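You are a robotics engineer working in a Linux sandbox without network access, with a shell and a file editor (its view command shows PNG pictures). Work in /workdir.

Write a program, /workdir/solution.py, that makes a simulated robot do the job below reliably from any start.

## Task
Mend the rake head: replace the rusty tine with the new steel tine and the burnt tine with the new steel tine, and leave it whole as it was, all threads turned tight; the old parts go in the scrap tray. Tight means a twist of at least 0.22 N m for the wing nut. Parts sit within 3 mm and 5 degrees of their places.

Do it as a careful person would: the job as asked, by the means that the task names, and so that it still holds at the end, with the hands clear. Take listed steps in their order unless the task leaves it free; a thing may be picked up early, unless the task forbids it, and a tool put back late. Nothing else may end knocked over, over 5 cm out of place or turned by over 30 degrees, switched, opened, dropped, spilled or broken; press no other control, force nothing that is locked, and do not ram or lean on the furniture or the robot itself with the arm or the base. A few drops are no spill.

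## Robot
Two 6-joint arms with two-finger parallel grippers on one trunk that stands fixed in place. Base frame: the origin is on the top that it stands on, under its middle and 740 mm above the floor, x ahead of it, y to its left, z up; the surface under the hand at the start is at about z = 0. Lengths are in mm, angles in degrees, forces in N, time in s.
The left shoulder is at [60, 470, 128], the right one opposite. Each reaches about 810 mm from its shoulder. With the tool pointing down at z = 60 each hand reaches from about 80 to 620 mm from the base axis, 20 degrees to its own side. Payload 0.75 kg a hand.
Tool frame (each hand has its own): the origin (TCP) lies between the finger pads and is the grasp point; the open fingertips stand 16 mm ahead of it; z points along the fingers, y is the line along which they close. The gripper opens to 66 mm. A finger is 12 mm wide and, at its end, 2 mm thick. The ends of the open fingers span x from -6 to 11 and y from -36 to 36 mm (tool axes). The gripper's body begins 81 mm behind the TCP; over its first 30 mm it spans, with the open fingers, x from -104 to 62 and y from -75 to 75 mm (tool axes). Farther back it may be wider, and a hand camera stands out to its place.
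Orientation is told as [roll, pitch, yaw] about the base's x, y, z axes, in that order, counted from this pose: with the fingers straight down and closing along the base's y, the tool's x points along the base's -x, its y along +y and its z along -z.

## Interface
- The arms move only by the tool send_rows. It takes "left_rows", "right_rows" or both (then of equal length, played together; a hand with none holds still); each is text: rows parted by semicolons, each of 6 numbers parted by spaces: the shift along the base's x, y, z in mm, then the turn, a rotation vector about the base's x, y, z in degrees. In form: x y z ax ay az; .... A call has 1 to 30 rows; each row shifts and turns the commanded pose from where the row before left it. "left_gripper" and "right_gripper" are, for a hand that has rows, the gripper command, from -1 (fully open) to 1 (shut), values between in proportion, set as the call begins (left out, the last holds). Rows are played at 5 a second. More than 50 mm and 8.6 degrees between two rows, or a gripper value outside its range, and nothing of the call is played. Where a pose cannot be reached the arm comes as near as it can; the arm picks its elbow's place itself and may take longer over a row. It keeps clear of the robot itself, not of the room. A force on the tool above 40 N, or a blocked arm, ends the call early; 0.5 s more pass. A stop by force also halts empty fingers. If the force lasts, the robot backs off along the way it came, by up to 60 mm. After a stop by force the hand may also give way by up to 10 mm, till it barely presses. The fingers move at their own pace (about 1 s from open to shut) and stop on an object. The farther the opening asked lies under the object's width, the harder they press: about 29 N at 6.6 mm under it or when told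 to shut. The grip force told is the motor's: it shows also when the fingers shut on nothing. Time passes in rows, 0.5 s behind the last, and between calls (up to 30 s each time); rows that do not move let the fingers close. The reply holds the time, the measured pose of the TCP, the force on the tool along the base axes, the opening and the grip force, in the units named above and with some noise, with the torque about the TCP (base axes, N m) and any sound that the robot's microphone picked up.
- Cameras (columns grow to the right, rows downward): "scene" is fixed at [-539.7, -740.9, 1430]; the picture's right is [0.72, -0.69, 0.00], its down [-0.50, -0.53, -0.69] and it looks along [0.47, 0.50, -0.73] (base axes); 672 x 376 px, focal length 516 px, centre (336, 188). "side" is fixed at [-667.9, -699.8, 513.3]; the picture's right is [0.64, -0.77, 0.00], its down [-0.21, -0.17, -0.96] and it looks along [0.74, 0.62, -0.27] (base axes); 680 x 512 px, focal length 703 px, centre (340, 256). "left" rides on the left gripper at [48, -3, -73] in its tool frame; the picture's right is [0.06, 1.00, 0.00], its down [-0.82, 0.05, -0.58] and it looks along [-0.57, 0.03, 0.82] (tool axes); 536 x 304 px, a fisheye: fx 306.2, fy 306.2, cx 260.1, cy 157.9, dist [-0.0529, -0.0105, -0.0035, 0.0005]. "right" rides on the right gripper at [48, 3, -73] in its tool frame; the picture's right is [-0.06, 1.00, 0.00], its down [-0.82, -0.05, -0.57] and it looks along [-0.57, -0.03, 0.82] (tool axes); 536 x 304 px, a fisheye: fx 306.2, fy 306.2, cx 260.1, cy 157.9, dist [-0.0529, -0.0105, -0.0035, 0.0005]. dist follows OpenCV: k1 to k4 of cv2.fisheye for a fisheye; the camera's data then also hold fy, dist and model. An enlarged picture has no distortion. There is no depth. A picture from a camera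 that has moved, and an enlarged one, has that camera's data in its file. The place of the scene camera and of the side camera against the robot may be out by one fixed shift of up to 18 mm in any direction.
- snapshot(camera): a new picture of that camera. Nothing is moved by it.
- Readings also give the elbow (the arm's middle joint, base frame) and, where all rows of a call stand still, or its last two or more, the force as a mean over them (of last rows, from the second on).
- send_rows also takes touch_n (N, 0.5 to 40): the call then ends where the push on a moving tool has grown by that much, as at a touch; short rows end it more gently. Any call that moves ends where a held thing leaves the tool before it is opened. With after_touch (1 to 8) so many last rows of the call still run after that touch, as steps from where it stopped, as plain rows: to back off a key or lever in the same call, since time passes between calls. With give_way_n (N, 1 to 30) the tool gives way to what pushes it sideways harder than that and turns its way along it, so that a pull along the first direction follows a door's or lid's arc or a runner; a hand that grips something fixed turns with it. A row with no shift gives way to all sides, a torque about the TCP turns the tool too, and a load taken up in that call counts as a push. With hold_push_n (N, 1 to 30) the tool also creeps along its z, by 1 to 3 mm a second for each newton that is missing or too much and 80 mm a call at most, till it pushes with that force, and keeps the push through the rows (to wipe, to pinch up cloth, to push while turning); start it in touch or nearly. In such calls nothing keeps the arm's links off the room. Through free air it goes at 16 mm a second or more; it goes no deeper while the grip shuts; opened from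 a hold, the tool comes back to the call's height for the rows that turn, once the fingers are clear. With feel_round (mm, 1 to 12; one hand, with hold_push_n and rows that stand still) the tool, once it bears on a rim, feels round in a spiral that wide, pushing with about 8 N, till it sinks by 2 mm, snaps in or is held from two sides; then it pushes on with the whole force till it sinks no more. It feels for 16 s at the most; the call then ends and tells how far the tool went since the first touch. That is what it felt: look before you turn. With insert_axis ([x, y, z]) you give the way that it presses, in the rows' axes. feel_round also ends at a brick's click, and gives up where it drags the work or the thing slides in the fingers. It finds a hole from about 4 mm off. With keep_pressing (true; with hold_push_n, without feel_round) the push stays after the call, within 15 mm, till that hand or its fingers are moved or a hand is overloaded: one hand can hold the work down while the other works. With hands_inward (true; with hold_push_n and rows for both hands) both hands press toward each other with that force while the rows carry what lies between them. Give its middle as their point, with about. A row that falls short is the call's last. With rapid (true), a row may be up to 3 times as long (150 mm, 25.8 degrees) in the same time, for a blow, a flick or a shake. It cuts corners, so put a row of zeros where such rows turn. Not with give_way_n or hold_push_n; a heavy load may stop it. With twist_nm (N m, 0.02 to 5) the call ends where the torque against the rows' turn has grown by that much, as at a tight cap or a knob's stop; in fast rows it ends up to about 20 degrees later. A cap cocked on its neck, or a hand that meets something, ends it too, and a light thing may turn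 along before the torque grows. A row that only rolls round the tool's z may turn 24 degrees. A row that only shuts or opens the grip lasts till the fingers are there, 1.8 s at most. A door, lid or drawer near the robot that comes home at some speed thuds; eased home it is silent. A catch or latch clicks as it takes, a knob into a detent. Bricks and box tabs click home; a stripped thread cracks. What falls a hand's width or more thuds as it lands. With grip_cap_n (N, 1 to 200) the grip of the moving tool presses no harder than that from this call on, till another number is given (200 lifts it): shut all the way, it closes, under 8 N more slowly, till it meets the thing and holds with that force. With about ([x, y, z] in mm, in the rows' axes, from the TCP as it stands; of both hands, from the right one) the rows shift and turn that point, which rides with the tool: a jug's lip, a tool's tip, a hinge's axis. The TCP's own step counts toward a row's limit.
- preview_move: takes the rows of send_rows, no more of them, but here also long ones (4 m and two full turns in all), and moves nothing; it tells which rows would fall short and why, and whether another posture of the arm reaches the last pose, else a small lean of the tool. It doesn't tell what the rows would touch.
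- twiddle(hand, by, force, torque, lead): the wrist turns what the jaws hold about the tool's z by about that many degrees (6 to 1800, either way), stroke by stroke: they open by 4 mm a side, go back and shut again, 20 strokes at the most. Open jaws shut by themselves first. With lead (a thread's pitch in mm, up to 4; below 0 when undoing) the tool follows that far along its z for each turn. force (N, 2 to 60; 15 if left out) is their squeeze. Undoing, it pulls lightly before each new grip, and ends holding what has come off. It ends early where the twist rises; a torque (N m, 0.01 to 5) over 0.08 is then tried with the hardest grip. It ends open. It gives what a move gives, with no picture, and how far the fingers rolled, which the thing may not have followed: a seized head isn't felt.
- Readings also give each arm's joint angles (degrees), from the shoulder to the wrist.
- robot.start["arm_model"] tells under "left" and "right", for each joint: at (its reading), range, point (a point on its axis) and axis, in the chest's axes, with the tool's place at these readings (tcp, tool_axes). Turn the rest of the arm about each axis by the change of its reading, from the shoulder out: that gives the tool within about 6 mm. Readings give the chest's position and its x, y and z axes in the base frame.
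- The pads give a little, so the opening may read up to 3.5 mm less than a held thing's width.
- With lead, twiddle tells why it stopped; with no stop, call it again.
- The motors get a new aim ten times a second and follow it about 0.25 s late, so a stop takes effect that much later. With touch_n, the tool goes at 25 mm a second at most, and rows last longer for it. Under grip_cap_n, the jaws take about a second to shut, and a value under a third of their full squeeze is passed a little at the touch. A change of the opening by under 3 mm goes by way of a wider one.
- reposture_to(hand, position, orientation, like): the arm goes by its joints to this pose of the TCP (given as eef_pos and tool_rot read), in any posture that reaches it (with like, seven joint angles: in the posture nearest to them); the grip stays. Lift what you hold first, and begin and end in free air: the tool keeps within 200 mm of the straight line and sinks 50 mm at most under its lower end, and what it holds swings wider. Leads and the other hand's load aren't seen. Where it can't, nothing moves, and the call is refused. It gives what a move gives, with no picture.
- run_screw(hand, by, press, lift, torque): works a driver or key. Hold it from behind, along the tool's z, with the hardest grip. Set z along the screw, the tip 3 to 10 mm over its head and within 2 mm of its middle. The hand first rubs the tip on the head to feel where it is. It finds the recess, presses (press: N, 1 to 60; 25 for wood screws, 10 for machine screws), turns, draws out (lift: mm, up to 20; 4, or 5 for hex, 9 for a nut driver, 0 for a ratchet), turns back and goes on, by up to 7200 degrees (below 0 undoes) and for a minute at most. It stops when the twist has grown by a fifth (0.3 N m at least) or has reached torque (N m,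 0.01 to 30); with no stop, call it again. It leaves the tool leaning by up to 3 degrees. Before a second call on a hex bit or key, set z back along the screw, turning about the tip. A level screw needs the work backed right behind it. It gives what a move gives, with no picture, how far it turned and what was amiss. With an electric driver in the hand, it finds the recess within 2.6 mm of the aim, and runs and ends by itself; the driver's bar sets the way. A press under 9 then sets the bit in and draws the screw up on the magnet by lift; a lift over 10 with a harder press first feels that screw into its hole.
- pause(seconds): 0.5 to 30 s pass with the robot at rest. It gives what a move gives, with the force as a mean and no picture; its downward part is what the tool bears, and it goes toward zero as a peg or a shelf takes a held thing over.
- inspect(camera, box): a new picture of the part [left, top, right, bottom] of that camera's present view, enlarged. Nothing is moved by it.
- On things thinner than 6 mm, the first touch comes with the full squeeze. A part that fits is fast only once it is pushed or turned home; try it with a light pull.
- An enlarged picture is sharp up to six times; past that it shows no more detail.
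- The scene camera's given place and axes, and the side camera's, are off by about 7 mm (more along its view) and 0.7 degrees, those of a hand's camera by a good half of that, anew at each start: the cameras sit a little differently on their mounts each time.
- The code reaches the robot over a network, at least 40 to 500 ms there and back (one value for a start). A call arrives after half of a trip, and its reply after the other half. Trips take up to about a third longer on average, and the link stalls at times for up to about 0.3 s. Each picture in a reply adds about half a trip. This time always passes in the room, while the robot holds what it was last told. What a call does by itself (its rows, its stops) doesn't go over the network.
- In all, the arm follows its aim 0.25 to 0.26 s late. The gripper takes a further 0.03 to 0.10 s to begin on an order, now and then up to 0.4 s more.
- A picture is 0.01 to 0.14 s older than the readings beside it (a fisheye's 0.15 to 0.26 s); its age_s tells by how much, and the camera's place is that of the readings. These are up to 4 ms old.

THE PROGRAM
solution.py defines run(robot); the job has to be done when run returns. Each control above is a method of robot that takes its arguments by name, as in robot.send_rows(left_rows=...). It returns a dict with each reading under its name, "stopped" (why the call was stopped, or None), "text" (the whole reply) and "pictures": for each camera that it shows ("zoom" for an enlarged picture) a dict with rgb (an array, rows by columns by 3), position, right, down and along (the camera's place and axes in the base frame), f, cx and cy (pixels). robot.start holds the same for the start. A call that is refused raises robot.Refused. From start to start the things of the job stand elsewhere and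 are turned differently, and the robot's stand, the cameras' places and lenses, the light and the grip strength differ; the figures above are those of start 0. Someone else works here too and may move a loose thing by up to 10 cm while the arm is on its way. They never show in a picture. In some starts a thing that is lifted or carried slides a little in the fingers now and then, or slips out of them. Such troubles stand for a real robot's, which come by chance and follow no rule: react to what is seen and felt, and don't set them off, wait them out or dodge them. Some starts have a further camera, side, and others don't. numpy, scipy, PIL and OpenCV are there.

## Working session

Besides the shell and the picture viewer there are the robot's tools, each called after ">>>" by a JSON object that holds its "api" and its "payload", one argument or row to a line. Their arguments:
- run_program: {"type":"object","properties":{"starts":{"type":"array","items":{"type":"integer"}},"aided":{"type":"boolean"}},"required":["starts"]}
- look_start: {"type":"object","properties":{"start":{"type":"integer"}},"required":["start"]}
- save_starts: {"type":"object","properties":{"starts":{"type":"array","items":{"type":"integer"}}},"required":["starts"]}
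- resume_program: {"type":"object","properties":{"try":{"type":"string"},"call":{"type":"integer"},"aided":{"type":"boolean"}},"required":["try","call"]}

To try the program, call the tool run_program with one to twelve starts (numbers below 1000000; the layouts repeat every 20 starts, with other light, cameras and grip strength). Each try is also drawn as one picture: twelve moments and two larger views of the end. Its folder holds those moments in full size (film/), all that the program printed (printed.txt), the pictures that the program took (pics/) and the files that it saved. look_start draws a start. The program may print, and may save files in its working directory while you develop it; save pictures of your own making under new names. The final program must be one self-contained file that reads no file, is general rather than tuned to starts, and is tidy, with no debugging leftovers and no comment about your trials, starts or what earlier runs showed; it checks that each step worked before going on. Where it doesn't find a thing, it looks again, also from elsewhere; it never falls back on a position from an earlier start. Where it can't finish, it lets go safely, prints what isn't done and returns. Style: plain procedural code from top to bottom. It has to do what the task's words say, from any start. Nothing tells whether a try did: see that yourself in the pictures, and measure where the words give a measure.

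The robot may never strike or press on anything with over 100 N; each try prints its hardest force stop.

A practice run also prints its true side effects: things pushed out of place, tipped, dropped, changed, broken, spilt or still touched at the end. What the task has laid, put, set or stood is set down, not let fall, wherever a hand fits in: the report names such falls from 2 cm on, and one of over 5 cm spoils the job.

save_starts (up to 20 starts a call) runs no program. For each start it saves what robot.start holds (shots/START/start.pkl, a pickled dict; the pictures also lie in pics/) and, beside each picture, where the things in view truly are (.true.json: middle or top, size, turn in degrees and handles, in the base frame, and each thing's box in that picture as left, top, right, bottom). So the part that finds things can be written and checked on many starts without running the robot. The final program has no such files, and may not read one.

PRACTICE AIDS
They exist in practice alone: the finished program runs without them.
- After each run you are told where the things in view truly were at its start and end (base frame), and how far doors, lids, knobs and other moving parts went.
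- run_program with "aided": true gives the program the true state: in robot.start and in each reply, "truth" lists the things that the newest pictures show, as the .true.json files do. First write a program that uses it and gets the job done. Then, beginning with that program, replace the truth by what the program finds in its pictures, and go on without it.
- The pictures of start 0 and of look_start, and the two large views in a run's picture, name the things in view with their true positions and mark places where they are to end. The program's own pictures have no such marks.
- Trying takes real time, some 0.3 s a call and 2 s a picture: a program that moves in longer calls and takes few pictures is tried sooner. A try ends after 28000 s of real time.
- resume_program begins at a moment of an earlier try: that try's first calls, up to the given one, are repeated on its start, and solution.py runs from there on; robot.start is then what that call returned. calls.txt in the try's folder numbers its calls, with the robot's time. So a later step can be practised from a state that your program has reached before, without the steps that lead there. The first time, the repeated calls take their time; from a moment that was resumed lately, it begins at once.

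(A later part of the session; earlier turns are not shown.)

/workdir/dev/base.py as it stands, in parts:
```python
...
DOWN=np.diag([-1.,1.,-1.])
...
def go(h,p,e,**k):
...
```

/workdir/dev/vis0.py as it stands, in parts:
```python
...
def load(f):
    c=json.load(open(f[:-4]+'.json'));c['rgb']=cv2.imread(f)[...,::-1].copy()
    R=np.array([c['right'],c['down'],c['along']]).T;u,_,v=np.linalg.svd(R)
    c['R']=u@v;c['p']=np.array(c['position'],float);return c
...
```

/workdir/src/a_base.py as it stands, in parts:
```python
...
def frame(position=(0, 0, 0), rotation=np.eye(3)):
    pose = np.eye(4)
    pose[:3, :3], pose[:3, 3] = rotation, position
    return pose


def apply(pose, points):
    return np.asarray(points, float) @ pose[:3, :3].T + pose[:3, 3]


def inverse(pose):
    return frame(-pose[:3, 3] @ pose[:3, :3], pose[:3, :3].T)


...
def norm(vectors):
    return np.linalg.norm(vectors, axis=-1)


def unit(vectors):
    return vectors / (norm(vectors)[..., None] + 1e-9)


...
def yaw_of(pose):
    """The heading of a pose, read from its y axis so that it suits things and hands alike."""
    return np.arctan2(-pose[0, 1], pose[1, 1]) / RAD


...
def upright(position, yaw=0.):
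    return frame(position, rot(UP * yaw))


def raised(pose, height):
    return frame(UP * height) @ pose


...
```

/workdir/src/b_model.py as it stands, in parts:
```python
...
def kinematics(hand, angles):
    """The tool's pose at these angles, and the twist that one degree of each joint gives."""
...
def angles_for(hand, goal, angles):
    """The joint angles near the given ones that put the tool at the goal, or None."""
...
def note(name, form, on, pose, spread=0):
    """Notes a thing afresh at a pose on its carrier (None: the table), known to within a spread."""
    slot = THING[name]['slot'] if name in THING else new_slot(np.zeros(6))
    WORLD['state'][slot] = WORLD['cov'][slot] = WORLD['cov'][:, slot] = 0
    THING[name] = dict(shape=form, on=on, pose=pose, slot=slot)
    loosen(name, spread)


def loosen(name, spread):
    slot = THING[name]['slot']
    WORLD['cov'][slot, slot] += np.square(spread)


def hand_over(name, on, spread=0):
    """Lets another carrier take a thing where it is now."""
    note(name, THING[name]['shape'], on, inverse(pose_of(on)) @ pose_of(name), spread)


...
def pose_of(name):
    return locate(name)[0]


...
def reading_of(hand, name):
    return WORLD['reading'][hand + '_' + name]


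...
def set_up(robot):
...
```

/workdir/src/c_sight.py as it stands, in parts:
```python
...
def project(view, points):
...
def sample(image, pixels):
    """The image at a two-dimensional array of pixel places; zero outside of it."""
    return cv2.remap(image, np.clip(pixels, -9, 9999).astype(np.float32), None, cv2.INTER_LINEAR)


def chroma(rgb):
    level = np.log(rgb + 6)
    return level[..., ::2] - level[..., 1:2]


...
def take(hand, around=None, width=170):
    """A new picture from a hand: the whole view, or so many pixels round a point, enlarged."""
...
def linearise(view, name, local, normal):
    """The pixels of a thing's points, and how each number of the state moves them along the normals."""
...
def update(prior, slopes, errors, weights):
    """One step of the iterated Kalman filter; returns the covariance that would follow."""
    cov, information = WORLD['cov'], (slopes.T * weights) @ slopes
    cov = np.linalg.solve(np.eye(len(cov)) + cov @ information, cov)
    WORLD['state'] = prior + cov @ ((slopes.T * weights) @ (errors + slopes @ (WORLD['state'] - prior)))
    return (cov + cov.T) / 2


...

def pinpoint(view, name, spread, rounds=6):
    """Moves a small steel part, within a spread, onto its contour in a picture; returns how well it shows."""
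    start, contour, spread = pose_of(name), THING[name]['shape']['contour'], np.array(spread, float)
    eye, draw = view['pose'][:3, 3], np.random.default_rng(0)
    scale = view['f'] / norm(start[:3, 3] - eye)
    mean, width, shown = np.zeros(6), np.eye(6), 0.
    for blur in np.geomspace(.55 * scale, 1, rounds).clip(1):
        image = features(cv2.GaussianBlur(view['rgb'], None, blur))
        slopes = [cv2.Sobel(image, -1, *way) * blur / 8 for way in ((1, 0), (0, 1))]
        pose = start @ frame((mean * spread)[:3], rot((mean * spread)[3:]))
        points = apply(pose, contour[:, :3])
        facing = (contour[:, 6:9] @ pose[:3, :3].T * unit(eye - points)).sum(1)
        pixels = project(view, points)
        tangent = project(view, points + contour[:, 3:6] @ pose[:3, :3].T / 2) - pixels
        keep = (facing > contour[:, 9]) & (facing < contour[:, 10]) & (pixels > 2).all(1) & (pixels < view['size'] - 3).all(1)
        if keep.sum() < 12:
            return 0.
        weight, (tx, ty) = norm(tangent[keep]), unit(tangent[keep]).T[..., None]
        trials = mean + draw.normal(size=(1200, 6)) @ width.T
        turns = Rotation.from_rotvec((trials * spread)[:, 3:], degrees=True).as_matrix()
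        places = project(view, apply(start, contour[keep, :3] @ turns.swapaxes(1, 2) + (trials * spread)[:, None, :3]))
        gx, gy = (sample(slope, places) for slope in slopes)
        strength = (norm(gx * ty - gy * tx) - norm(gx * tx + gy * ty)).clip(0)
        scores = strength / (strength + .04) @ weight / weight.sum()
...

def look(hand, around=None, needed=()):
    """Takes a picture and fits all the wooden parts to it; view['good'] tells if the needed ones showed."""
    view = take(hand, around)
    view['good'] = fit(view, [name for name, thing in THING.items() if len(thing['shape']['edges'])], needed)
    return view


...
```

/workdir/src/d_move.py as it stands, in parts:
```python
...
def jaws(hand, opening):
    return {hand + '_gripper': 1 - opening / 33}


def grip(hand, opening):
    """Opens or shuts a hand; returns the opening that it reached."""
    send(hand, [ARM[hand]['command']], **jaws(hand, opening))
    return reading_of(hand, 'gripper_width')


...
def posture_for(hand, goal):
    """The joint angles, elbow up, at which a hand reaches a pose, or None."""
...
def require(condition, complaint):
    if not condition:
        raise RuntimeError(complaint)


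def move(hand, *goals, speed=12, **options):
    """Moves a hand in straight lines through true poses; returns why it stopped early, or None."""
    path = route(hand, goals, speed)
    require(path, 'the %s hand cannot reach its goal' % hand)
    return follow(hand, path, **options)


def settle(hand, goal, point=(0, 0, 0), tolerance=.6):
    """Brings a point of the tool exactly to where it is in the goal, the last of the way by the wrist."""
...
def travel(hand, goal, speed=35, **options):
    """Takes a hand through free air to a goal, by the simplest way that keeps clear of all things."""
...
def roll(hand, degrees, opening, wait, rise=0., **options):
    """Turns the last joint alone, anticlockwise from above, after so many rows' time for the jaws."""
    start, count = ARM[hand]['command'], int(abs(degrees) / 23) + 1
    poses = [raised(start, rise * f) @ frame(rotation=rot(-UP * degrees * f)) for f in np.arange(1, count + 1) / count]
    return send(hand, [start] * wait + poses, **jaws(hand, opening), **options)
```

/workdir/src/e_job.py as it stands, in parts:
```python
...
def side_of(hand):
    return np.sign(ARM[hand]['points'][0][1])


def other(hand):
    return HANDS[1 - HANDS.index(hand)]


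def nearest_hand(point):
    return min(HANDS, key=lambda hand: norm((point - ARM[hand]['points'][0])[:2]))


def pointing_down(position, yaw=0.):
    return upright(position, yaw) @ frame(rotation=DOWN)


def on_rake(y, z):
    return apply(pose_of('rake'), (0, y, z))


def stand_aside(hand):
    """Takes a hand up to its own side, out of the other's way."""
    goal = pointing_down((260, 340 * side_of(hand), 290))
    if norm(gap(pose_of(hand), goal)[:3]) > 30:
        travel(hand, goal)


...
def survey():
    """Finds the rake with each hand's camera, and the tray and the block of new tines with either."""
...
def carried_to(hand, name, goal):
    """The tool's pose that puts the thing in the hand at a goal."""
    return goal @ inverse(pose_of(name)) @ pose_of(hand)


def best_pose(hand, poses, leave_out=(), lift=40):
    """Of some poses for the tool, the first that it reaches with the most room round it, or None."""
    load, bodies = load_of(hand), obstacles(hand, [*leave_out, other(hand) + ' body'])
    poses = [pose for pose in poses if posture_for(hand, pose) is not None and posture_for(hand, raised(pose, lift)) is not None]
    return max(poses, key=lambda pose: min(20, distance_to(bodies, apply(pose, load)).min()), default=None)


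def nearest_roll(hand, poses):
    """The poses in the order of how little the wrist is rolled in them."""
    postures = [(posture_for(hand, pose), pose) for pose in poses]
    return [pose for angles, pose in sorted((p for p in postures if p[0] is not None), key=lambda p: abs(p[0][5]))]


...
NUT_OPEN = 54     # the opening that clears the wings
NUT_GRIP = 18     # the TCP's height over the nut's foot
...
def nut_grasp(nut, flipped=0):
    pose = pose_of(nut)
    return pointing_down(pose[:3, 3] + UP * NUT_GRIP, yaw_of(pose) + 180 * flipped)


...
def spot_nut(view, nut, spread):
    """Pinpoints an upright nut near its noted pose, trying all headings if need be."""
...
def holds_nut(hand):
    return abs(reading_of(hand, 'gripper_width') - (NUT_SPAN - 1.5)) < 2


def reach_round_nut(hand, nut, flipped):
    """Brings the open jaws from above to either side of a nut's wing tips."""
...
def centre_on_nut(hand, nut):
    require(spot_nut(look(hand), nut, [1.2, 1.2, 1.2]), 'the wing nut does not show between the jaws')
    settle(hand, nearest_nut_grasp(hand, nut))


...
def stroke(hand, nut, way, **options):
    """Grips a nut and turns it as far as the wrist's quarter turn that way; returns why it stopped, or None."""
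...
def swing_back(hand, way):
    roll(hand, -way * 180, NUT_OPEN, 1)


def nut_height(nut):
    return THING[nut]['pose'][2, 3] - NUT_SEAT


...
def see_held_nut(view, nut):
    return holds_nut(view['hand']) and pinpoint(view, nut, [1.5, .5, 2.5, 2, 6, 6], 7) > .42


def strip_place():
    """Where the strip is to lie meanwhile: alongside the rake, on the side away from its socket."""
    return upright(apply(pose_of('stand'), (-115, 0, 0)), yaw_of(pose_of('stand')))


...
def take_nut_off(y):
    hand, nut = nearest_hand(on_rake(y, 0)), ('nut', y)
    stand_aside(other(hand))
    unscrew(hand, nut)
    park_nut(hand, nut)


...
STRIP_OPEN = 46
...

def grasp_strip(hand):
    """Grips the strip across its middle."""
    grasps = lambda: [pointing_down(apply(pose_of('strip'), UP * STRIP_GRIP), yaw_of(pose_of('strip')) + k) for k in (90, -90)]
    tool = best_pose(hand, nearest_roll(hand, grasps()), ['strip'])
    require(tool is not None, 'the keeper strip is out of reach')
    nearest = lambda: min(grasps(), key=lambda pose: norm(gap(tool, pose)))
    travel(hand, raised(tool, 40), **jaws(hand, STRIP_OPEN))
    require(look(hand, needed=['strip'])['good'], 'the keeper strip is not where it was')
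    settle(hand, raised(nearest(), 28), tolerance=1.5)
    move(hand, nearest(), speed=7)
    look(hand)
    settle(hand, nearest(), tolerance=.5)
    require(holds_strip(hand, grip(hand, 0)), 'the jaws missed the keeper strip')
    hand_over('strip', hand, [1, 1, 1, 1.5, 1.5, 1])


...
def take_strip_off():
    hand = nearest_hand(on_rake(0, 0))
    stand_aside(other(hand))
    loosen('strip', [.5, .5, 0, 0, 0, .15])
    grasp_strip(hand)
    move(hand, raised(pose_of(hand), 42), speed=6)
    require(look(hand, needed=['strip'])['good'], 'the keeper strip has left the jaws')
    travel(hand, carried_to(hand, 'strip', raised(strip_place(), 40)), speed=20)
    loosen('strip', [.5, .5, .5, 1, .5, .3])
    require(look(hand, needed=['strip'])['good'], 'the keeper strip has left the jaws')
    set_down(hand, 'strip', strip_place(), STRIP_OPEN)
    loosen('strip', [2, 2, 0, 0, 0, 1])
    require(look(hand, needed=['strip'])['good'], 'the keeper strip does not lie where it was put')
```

```bash
cd /workdir/src && python3 - <<'EOF'
s=open('c_sight.py').read()
s=s.replace("def pinpoint(view, name, spread, rounds=6):","def pinpoint(view, name, spread, rounds=6, floor=-1):")
s=s.replace('''onto its contour in a picture; returns how well it shows."""''','''onto its contour in a picture; returns how well it shows.

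    Whatever of it is below the floor is taken as hidden.
    """''')
s=s.replace('''        keep = (facing > contour[:, 9]) & (facing < contour[:, 10]) & (pixels > 2).all(1) & (pixels < view['size'] - 3).all(1)
''','''        keep = (facing > contour[:, 9]) & (facing < contour[:, 10]) & (points[:, 2] > floor)
        keep &= (pixels > 2).all(1) & (pixels < view['size'] - 3).all(1)
''')
s=s.replace('''def look(hand''','''def anchor(view, name, form, place, spread=1.5, floor=-1):
    """Pinpoints a stud or a hole of a thing and tells the filter where it shows; returns whether it does."""
    note('mark', form, name, frame(place))
    good = pinpoint(view, 'mark', [spread, spread, 0, 0, 0, 0], floor=floor) > .4
    seen = project(view, pose_of('mark')[:3, 3])
    del THING['mark']
    if good:
        pixels, slopes, scale = linearise(view, name, np.array([place, place], float), np.eye(2))
        WORLD['cov'] = update(WORLD['state'], slopes, seen - pixels[0], 1 / (.15 * scale) ** 2)
        view['pose'] = pose_of(view['hand'] + ' camera')
    return good


def look(hand''')
open('c_sight.py','w').write(s)

s=open('e_job.py').read()
s=s.replace('''def strip_place():''','''def find_parked_nut(hand, nut):
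    grasp = best_pose(hand, nearest_roll(hand, [nut_grasp(nut, k) for k in (0, 1)]), [nut])
    require(grasp is not None, 'a wing nut is out of reach')
    return int(norm(gap(grasp, nut_grasp(nut))) > 90)


def pick_up_nut(hand, nut):
    reach_round_nut(hand, nut, find_parked_nut(hand, nut))
    grip(hand, 0)
    require(holds_nut(hand), 'the jaws missed a wing nut')
    note(nut, NUT, hand, frame(UP * NUT_GRIP, DOWN))
    move(hand, raised(pose_of(hand), 40))
    require(see_held_nut(look(hand), nut), 'the wing nut has left the jaws')


def slip_nut_over(hand, nut, y):
    """Brings the nut in the hand over a stud and lowers it onto the start of the thread."""
    poses = [pointing_down(on_rake(y, STUD_TOP + 24 + NUT_GRIP), yaw) for yaw in range(0, 360, 15)]
    sign = np.sign(kinematics(hand, ARM[hand]['angles'])[1][5, 5])
    rolls = [(abs(angles[5] * sign - 110), k) for k, pose in enumerate(poses) if (angles := posture_for(hand, pose)) is not None]
    require(rolls, 'a stud is out of reach')
    travel(hand, poses[min(rolls)[1]])
    yaw = yaw_of(pose_of(nut))
    at = lambda height: carried_to(hand, nut, upright(on_rake(y, STUD_TOP + height), yaw))
    for _ in range(4):
        for _ in range(2):
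            view = look(hand)
            require(see_held_nut(view, nut), 'the wing nut has left the jaws')
            anchor(view, 'rake', STUD, (0, y, STUD_TOP))
            settle(hand, at(22), THING[nut]['pose'][:3, 3], 1)
        settle(hand, at(5), THING[nut]['pose'][:3, 3], .4)
        move(hand, at(-12), speed=3)
        see_held_nut(look(hand), nut)
        if pose_of(nut)[2, 3] < on_rake(y, STUD_TOP - 2.5)[2]:
            note(nut, NUT, 'rake', upright((0, y, STUD_TOP - 6), yaw_of(pose_of(nut)) - yaw_of(pose_of('rake'))))
            return
        move(hand, at(22), speed=8)
    require(False, 'a wing nut does not go onto its stud')


def twist_of(hand):
    return reading_of(hand, 'wrist_torque')[2]


def screw_down(hand, nut):
    """Turns a nut down its stud and tight."""
    idle = []
    for count in range(1, 30):
        if stroke(hand, nut, -1, twist_nm=.13):
            break
        idle.append(twist_of(hand))
        swing_back(hand, -1)
        if count % 3 == 1 or not holds_nut(hand):
            centre_on_nut(hand, nut)
    else:
        require(False, 'a wing nut does not go down its stud')
    friction_twist = np.median(idle) if idle else .1
    twists = []
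    while len(twists) < 2 or np.mean(twists[-2:]) < .31:
        require(len(twists) < 25 and holds_nut(hand), 'a wing nut does not come tight')
        roll(hand, -3, 0, 0)
        twists.append(twist_of(hand) - friction_twist)
    grip(hand, NUT_OPEN)
    move(hand, raised(pose_of(hand), 35))
    require(spot_nut(look(hand), nut, [1, 1, 1.5]) and abs(nut_height(nut)) < 2, 'a wing nut is not down on the strip')


def put_nut_on(y):
    hand, nut = nearest_hand(on_rake(y, 0)), ('nut', y)
    stand_aside(other(hand))
    pick_up_nut(hand, nut)
    slip_nut_over(hand, nut, y)
    screw_down(hand, nut)


def strip_place():''')
s=s.replace('''    travel(hand, raised(tool, 40), **jaws(hand, STRIP_OPEN))
    require(look(hand, needed=['strip'])['good'], 'the keeper strip is not where it was')
''','''    travel(hand, raised(tool, 40), **jaws(hand, STRIP_OPEN))
    require(see_strip(hand), 'the keeper strip is not where it was')
''').replace("require(look(hand, needed=['strip'])['good'], 'the keeper strip has left the jaws')","require(see_strip(hand), 'the keeper strip has left the jaws')").replace("require(look(hand, needed=['strip'])['good'], 'the keeper strip does not lie","require(see_strip(hand), 'the keeper strip does not lie")
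s=s.replace('''def grasp_strip(''','''def see_strip(hand):
    """Fits the strip by its edges and, along its length, by its middle hole or the stud in that."""
    view = look(hand, needed=['strip'])
    if view['good'] and THING['strip']['on'] == 'rake':
        anchor(view, 'rake', STUD, (0, 0, STUD_TOP), floor=NUT_SEAT)
    elif view['good']:
        anchor(view, 'strip', HOLE, (0, 0, STRIP_HEIGHT), 2.5)
    return view['good'] and view


def grasp_strip(''')
s+='''def put_strip_on():
    hand = nearest_hand(on_rake(0, 0))
    stand_aside(other(hand))
    loosen('strip', [2, 2, 0, 0, 0, 1])
    grasp_strip(hand)
    move(hand, raised(pose_of(hand), 45))
    require(see_strip(hand), 'the keeper strip has left the jaws')
    half_turn = 180 * round((yaw_of(pose_of('strip')) - yaw_of(pose_of('rake'))) / 180)
    at = lambda x, y, z, yaw=0: carried_to(hand, 'strip', pose_of('rake') @ upright((x, y, z), yaw + half_turn))
    travel(hand, at(-45, 0, STUD_TOP + 12), speed=20)
    for x, y, yaw in ((0, 0, 0), (0, 0, 0), (0, 0, .5), (0, 0, -.5), (1.5, 0, 0), (-1.5, 0, 0)):
        settle(hand, at(-45, 0, STUD_TOP + 12), tolerance=1.5)
        loosen('strip', [.5, .5, .5, 1, .5, .3])
        loosen('rake', [.4, .4, .05, 0, 0, .08])
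        view = see_strip(hand)
        require(view, 'the keeper strip has left the jaws')
        anchor(view, 'rake', STUD, (0, 0, STUD_TOP))
        settle(hand, at(x, y, STUD_TOP + 12, yaw), tolerance=1)
        see_strip(hand)
        settle(hand, at(x, y, STUD_TOP + 6, yaw), tolerance=.3)
        move(hand, at(x, y, STUD_TOP - 14, yaw), speed=3)
        if pose_of('strip')[2, 3] < STUD_TOP - 7:
            break
        move(hand, at(x, y, STUD_TOP + 12, yaw), speed=6)
    else:
        require(False, 'the keeper strip does not go over the studs')
    move(hand, at(0, 0, STRIP_SEAT - 5), speed=4)
    grip(hand, STRIP_OPEN)
    note('strip', STRIP, 'rake', frame(UP * STRIP_SEAT), [.5, .5, 2, .5, .5, .15])
    move(hand, raised(pose_of(hand), 45))
    require(see_strip(hand) and abs(pose_of('strip')[2, 3] - STRIP_SEAT) < 2.5, 'the keeper strip is not down on the tines')
    note('strip', STRIP, 'rake', frame(UP * STRIP_SEAT), [.5, .5, .1, 0, 0, .15])


# ---------------------------------------------------------------- the job: the tines

TINE_OPEN = 28
TINE_RISE = TINE_LENGTH - HEAD_HEIGHT  # how far a seated tine rises before its tip is out
PINCH = np.array([3.3, 0, 11])         # where in the tool's frame a tine's axis is held,
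PINCH_DEPTH = 4                        # ... that far below the top of its head


def tine_grasp(head, yaw, lean):
    """The tool's pose at a standing tine's head, with the wrist leaning to the camera's side."""
    return upright(head - UP * PINCH_DEPTH, yaw) @ frame(rotation=rot((0, -lean, 0)) @ DOWN) @ frame(-PINCH)


def stance_at(hand, y, most):
    """The heading and least lean with which a hand draws a tine through a hole of the rake, or None."""
    for lean in range(0, most + 1, 3):
        for yaw in yaw_of(pose_of('rake')) + np.array([-90, 90]) * side_of(hand):
            poses = [tine_grasp(on_rake(y, STRIP_SEAT + rise), yaw, lean) for rise in (0, TINE_RISE + 16)]
            if all(posture_for(hand, pose) is not None for pose in poses):
                return yaw, lean
    return None


def look_down_on(hand, point, height):
    """A picture from above a point, or from as near to that as the hand reaches."""
    towards = unit((ARM[hand]['points'][0] - point) * [1, 1, 0])
    poses = (pointing_down(point * [1, 1, 0] + towards * back + UP * height) for back in range(0, 400, 20))
    travel(hand, next(pose for pose in poses if posture_for(hand, raised(pose, 10)) is not None))
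    return look(hand)


def head_colours():
    """The colour of each tine's head, from the picture that sees it from most nearly above."""
    best = {y: (0, None) for y in TINE_HOLES}
    disc = np.array([[(x, y, 0) for x in range(-3, 4)] for y in range(-3, 4)])
    for hand in HANDS:
        stand_aside(other(hand))
        middle = max((on_rake(y, 0) for y in (-100, 100)), key=lambda point: point[1] * side_of(hand))
        view = look_down_on(hand, middle - (15, 0, 0), 250)
        for y in TINE_HOLES:
            pixels = project(view, on_rake(y, STRIP_SEAT) + disc)
            steepness = unit(view['pose'][:3, 3] - on_rake(y, STRIP_SEAT))[2]
            if (pixels > 0).all() and (pixels < view['size'] - 1).all() and steepness > best[y][0]:
                best[y] = steepness, np.median(sample(view['rgb'], pixels), (0, 1))
    return {y: colour for y, (_, colour) in best.items() if colour is not None}


def find_bad_tines():
    """The holes of the rusty tine and of the burnt one."""
    colours = head_colours()
    burnt = min(colours, key=lambda y: colours[y].mean())
    rusty = max((y for y in colours if y != burnt), key=lambda y: chroma(colours[y]) @ (1, -1))
    return rusty, burnt


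def holds_tine(hand):
    return abs(reading_of(hand, 'gripper_width') - (HEAD_WIDTH - 1)) < 3


def pinch_tine(hand, name, yaw, lean, floor):
    """Grips the head of a standing tine."""
    grasp = lambda: tine_grasp(pose_of(name)[:3, 3], yaw, lean)
    travel(hand, raised(grasp(), 45), **jaws(hand, TINE_OPEN))
    look(hand)
    settle(hand, raised(grasp(), 22), PINCH, 1.2)
    view = look(hand)
    if THING[name]['on'] == 'block':
        require(pinpoint(view, name, [2, 2, 1, 0, 0, 0], floor=floor) > .35, 'a new tine is not where it was')
    move(hand, grasp(), speed=6)
    settle(hand, grasp(), PINCH)
    grip(hand, 0)
    require(holds_tine(hand), 'the jaws missed a tine')
    note(name, TINE, hand, inverse(grasp()) @ upright(pose_of(name)[:3, 3], yaw))


def draw_tine(hand, name, rise):
    """Draws the tine in the hand straight up out of its hole."""
    start = pose_of(hand)
    move(hand, raised(start, rise), speed=7)
    require(holds_tine(hand) and pose_of(hand)[2, 3] > start[2, 3] + rise - 6, 'a tine does not come out')


def pull_from_rake(hand, name, y):
    stance = stance_at(hand, y, 36)
    require(stance, 'a tine is out of reach')
    stand_aside(other(hand))
    note(name, TINE, 'rake', frame((0, y, STRIP_SEAT)))
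    pinch_tine(hand, name, *stance, BEAM_TOP)
    draw_tine(hand, name, TINE_RISE + 14)
    loosen('rake', [.5, .5, .05, 0, 0, .1])
    look(hand)


def lay_in_tray(hand, name, aside):
    """Stands the tine's tip on the tray's floor and lowers its head, so that it turns in the jaws till it lies."""
    pivot, length, floor = np.array([3.5, 0, 14.5]), TINE_LENGTH - 8, 4
    axis = -THING[name]['pose'][:3, 2]
    held = np.arctan2(axis[0], axis[2]) / RAD
    first = max(35, held)

    def arc(yaw):
        spot = upright(pose_of('tray')[:3, 3], yaw)
        return [spot @ frame((-47 + length * np.sin(slant * RAD), aside, floor + length * np.cos(slant * RAD)),
                             rot((0, (first - held) * (87 - slant) / (87 - first), 0)) @ DOWN) @ frame(-pivot)
                for slant in np.linspace(first, 87, 7)]

    hand_over(name, None)
    last = best_pose(hand, nearest_roll(hand, [arc(yaw_of(pose_of('tray')) + k)[-1] for k in range(0, 360, 90)]), [name, 'tray'], 100)
    hand_over(name, hand)
    require(last is not None, 'the scrap tray is out of reach')
    poses = arc(yaw_of(last))
    travel(hand, raised(poses[0], 45))
    look(hand)
    settle(hand, raised(poses[0], 12), tolerance=2)
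    require(holds_tine(hand), 'an old tine has left the jaws')
    move(hand, *poses, speed=7)
    look(hand)
    grip(hand, TINE_OPEN)
    del THING[name]
    move(hand, raised(pose_of(hand), 90), speed=20)
    look(hand)


def take_from_block(hand, name, lean, yaw):
    """Draws one of the new tines out of the block."""
    stand_aside(other(hand))
    loosen('block', [2, 2, 0, 0, 0, 1])
    view = look_down_on(hand, pose_of('block')[:3, 3] - (20, 0, 0), 225)
    trials = []
    for x, y in ((-25, -28), (-25, 28), (25, -28), (25, 28)):
        note(name, TINE, 'block', frame((x, y, 127)))
        trials.append((pinpoint(view, name, [1.5, 1.5, 1, 0, 0, 0], floor=75), THING[name]['pose']))
    score, pose = max(trials, key=lambda trial: trial[0])
    note(name, TINE, 'block', pose)
    pinch_tine(hand, name, yaw, lean, 75)
    draw_tine(hand, name, 55)


def see_held_tine(view, name):
    return holds_tine(view['hand']) and pinpoint(view, name, [1, .5, 1.5, 1, 2.5, 0], 7) > .3


def insert_tine(hand, name, y, yaw):
    """Threads the tine in the hand through a hole of the rake, seats it and lets go."""
    at = lambda rise: carried_to(hand, name, upright(on_rake(y, STRIP_SEAT + rise), yaw))
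    tip = lambda: apply(THING[name]['pose'], -UP * TINE_LENGTH)
    travel(hand, at(TINE_RISE + 13))
    for _ in range(2):
        view = look(hand)
        see_held_tine(view, name)
        anchor(view, 'rake', HOLE, (0, y, BEAM_TOP))
        take(hand, on_rake(y, BEAM_TOP + 45), 200)
        settle(hand, at(TINE_RISE + 9), tip())
    move(hand, at(TINE_RISE - 22), speed=4)
    look(hand)
    move(hand, at(-4), speed=7)
    look(hand)
    grip(hand, TINE_OPEN)
    del THING[name]
    move(hand, raised(pose_of(hand), 45))
    look(hand)


def scrap_tine(y, aside):
    hand = nearest_hand(pose_of('tray')[:3, 3])
    pull_from_rake(hand, 'old tine', y)
    lay_in_tray(hand, 'old tine', aside)


def fit_new_tine(y, by_way_of):
    """Puts a new tine into a hole; where the block's hand is too far from that, the other hand passes it on."""
    hand = nearest_hand(pose_of('block')[:3, 3])
    if not stance_at(hand, y, 12):
        pull_from_rake(other(hand), 'new tine', by_way_of)
        insert_tine(other(hand), 'new tine', y, stance_at(other(hand), y, 12)[0])
        y = by_way_of
    yaw, lean = stance_at(hand, y, 12)
    take_from_block(hand, 'new tine', lean, yaw)
    insert_tine(hand, 'new tine', y, yaw)


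'''
open('e_job.py','w').write(s)
EOF
cat > y_run.py <<'EOF'
def run(robot):
    set_up(robot)
    survey()
    for y in STUDS:
        take_nut_off(y)
    take_strip_off()
    rusty, burnt = find_bad_tines()
    scrap_tine(rusty, -22)
    fit_new_tine(rusty, None)
    scrap_tine(burnt, 22)
    fit_new_tine(burnt, rusty)
    put_strip_on()
    for y in STUDS:
        put_nut_on(y)
    for hand in HANDS:
        stand_aside(hand)
EOF
echo "survey take_nut_off take_strip_off find_bad_tines scrap_tine fit_new_tine put_strip_on put_nut_on" > ../dev/top.txt
cd ../dev && cat > t5.py <<'EOF'
# kinematic dry run: perfect robot, perfect sight, to catch plain errors and planning failures
from off import *
import off,traceback
g=off.__dict__
class Fake:
    def __init__(s,st): s.start=pickle.load(open(f'/workdir/shots/{st}/start.pkl','rb'));s.r=dict(s.start);s.n=0;s.rows=0;s.tw=0
    def send_rows(s,**k):
        h='left' if 'left_rows' in k else 'right';T=ARM[h]['command'].copy();q=ARM[h]['angles'];r=dict(s.r,stopped=None);s.n+=1
        for row in k[h+'_rows'].split(';'):
            v=np.array(row.split(),float);s.rows+=1
            assert norm(v[:3])<=50 and (norm(v[3:])<=8.6 or (norm(v[3:])<=24 and norm(np.cross(unit(v[3:]),T[:3,2]))<.01)),v
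            T=frame(T[:3,3]+v[:3],rot(v[3:])@T[:3,:3]);q=angles_for(h,T,q);assert q is not None and (q>ARM[h]['limits'][:,0]).all() and (q<ARM[h]['limits'][:,1]).all(),q
        r[h+'_eef_pos']=T[:3,3];r[h+'_tool_rot']=Rotation.from_matrix(T[:3,:3]@DOWN).as_euler('xyz',degrees=True);r[h+'_joint angles']=np.insert(q,2,0)
        if h+'_gripper' in k:
            w=33*(1-k[h+'_gripper']);o=s.r[h+'_gripper_width'];r[h+'_gripper_width']=w if w>1 else {54:38.5,46:28.5,28:12}.get(round(o),o)
        if 'twist_nm' in k:
            s.tw+=1
            if s.tw%4==0: r['stopped']='the torque grew'
        r[h+'_wrist_torque']=[0,0,.1 if 'twist_nm' in k else .5]
        s.r=r;return r
def setup(st,x0,y0,yaw=0):
    f=Fake(st);set_up(f)
    note('stand',STAND,None,upright((x0,y0,0),yaw));note('rake',RAKE,'stand',frame());note('strip',STRIP,'rake',frame((0,0,120)))
    for y in STUDS: note(('nut',y),NUT,'rake',frame((0,y,134)))
    note('tray',TRAY,None,pose_of('stand')@frame((0,-365,0)));note('block',BLOCK,None,pose_of('stand')@frame((0,346,0)));return f
g.update(take=lambda h,*a,**k:dict(hand=h),look=lambda h,*a,**k:dict(hand=h,good=True),pinpoint=lambda *a,**k:.6,anchor=lambda *a,**k:True,find=lambda *a,**k:True,fit=lambda *a,**k:True,survey=lambda:[travel(h,pointing_down((190,220*side_of(h),315))) for h in HANDS],set_up=lambda r:None)
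def fb():
    for h in HANDS: stand_aside(other(h));look_down_on(h,on_rake(100*side_of(h),0)-(15,0,0),250)
    return -20,-100
g['find_bad_tines']=fb
g['nut_height']=lambda n:0
if __name__=='__main__':
  for st,x0,y0 in [(0,310,100),(4,310,0),(5,260,100),(6,260,50),(7,310,150),(11,260,0),(14,260,150)][int(sys.argv[1]):int(sys.argv[2])]:
    f=setup(st,x0,y0);t=time.time()
    print(x0,y0,[(h,y,stance_at(h,y,36)) for h in HANDS for y in(-20,-100)])
    try: off.run(f);print('ok',f.n,f.rows,round(time.time()-t))
    except Exception: print(''.join(traceback.format_exc().splitlines(True)[-12:]))
EOF
(python3 t5.py 0 4 > /tmp/o1 &  python3 t5.py 4 7 > /tmp/o2; wait; cat /tmp/o1 /tmp/o2 | sed 's/np.float64//g')
```

```text
310 100 [('left', -20, ((-90.0), 0)), ('left', -100, ((-90.0), 6)), ('right', -20, ((90.0), 27)), ('right', -100, ((90.0), 6))]
ok 611 2748 10
310 0 [('left', -20, ((-90.0), 12)), ('left', -100, ((-90.0), 30)), ('right', -20, ((90.0), 0)), ('right', -100, ((90.0), 0))]
  File "/workdir/src/y_run.py", line 5, in run
    take_nut_off(y)
    ~~~~~~~~~~~~^^^
  File "/workdir/src/e_job.py", line 331, in take_nut_off
    unscrew(hand, nut)
    ~~~~~~~^^^^^^^^^^^
  File "/workdir/src/e_job.py", line 212, in unscrew
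    require(False, 'a wing nut does not come off')
    ~~~~~~~^^^^^^^^^^^^^^^^^^^^^^^^^^^^^^^^^^^^^^^
  File "/workdir/src/d_move.py", line 116, in require
    raise RuntimeError(complaint)
RuntimeError: a wing nut does not come off

260 100 [('left', -20, ((-90.0), 0)), ('left', -100, ((-90.0), 0)), ('right', -20, ((90.0), 21)), ('right', -100, ((90.0), 0))]
ok 424 2428 11
260 50 [('left', -20, ((-90.0), 0)), ('left', -100, ((-90.0), 12)), ('right', -20, ((90.0), 9)), ('right', -100, ((90.0), 0))]
ok 509 2597 12
310 150 [('left', -20, ((-90.0), 0)), ('left', -100, ((-90.0), 0)), ('right', -20, None), ('right', -100, ((90.0), 18))]
  File "/workdir/src/y_run.py", line 5, in run
    take_nut_off(y)
    ~~~~~~~~~~~~^^^
  File "/workdir/src/e_job.py", line 331, in take_nut_off
    unscrew(hand, nut)
    ~~~~~~~^^^^^^^^^^^
  File "/workdir/src/e_job.py", line 212, in unscrew
    require(False, 'a wing nut does not come off')
    ~~~~~~~^^^^^^^^^^^^^^^^^^^^^^^^^^^^^^^^^^^^^^^
  File "/workdir/src/d_move.py", line 116, in require
    raise RuntimeError(complaint)
RuntimeError: a wing nut does not come off

260 0 [('left', -20, ((-90.0), 6)), ('left', -100, ((-90.0), 24)), ('right', -20, ((90.0), 0)), ('right', -100, ((90.0), 0))]
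  File "/workdir/src/y_run.py", line 5, in run
    take_nut_off(y)
    ~~~~~~~~~~~~^^^
  File "/workdir/src/e_job.py", line 331, in take_nut_off
    unscrew(hand, nut)
    ~~~~~~~^^^^^^^^^^^
  File "/workdir/src/e_job.py", line 212, in unscrew
    require(False, 'a wing nut does not come off')
    ~~~~~~~^^^^^^^^^^^^^^^^^^^^^^^^^^^^^^^^^^^^^^^
  File "/workdir/src/d_move.py", line 116, in require
    raise RuntimeError(complaint)
RuntimeError: a wing nut does not come off

260 150 [('left', -20, ((-90.0), 0)), ('left', -100, ((-90.0), 0)), ('right', -20, ((90.0), 33)), ('right', -100, ((90.0), 12))]
ok 426 2470 13
```

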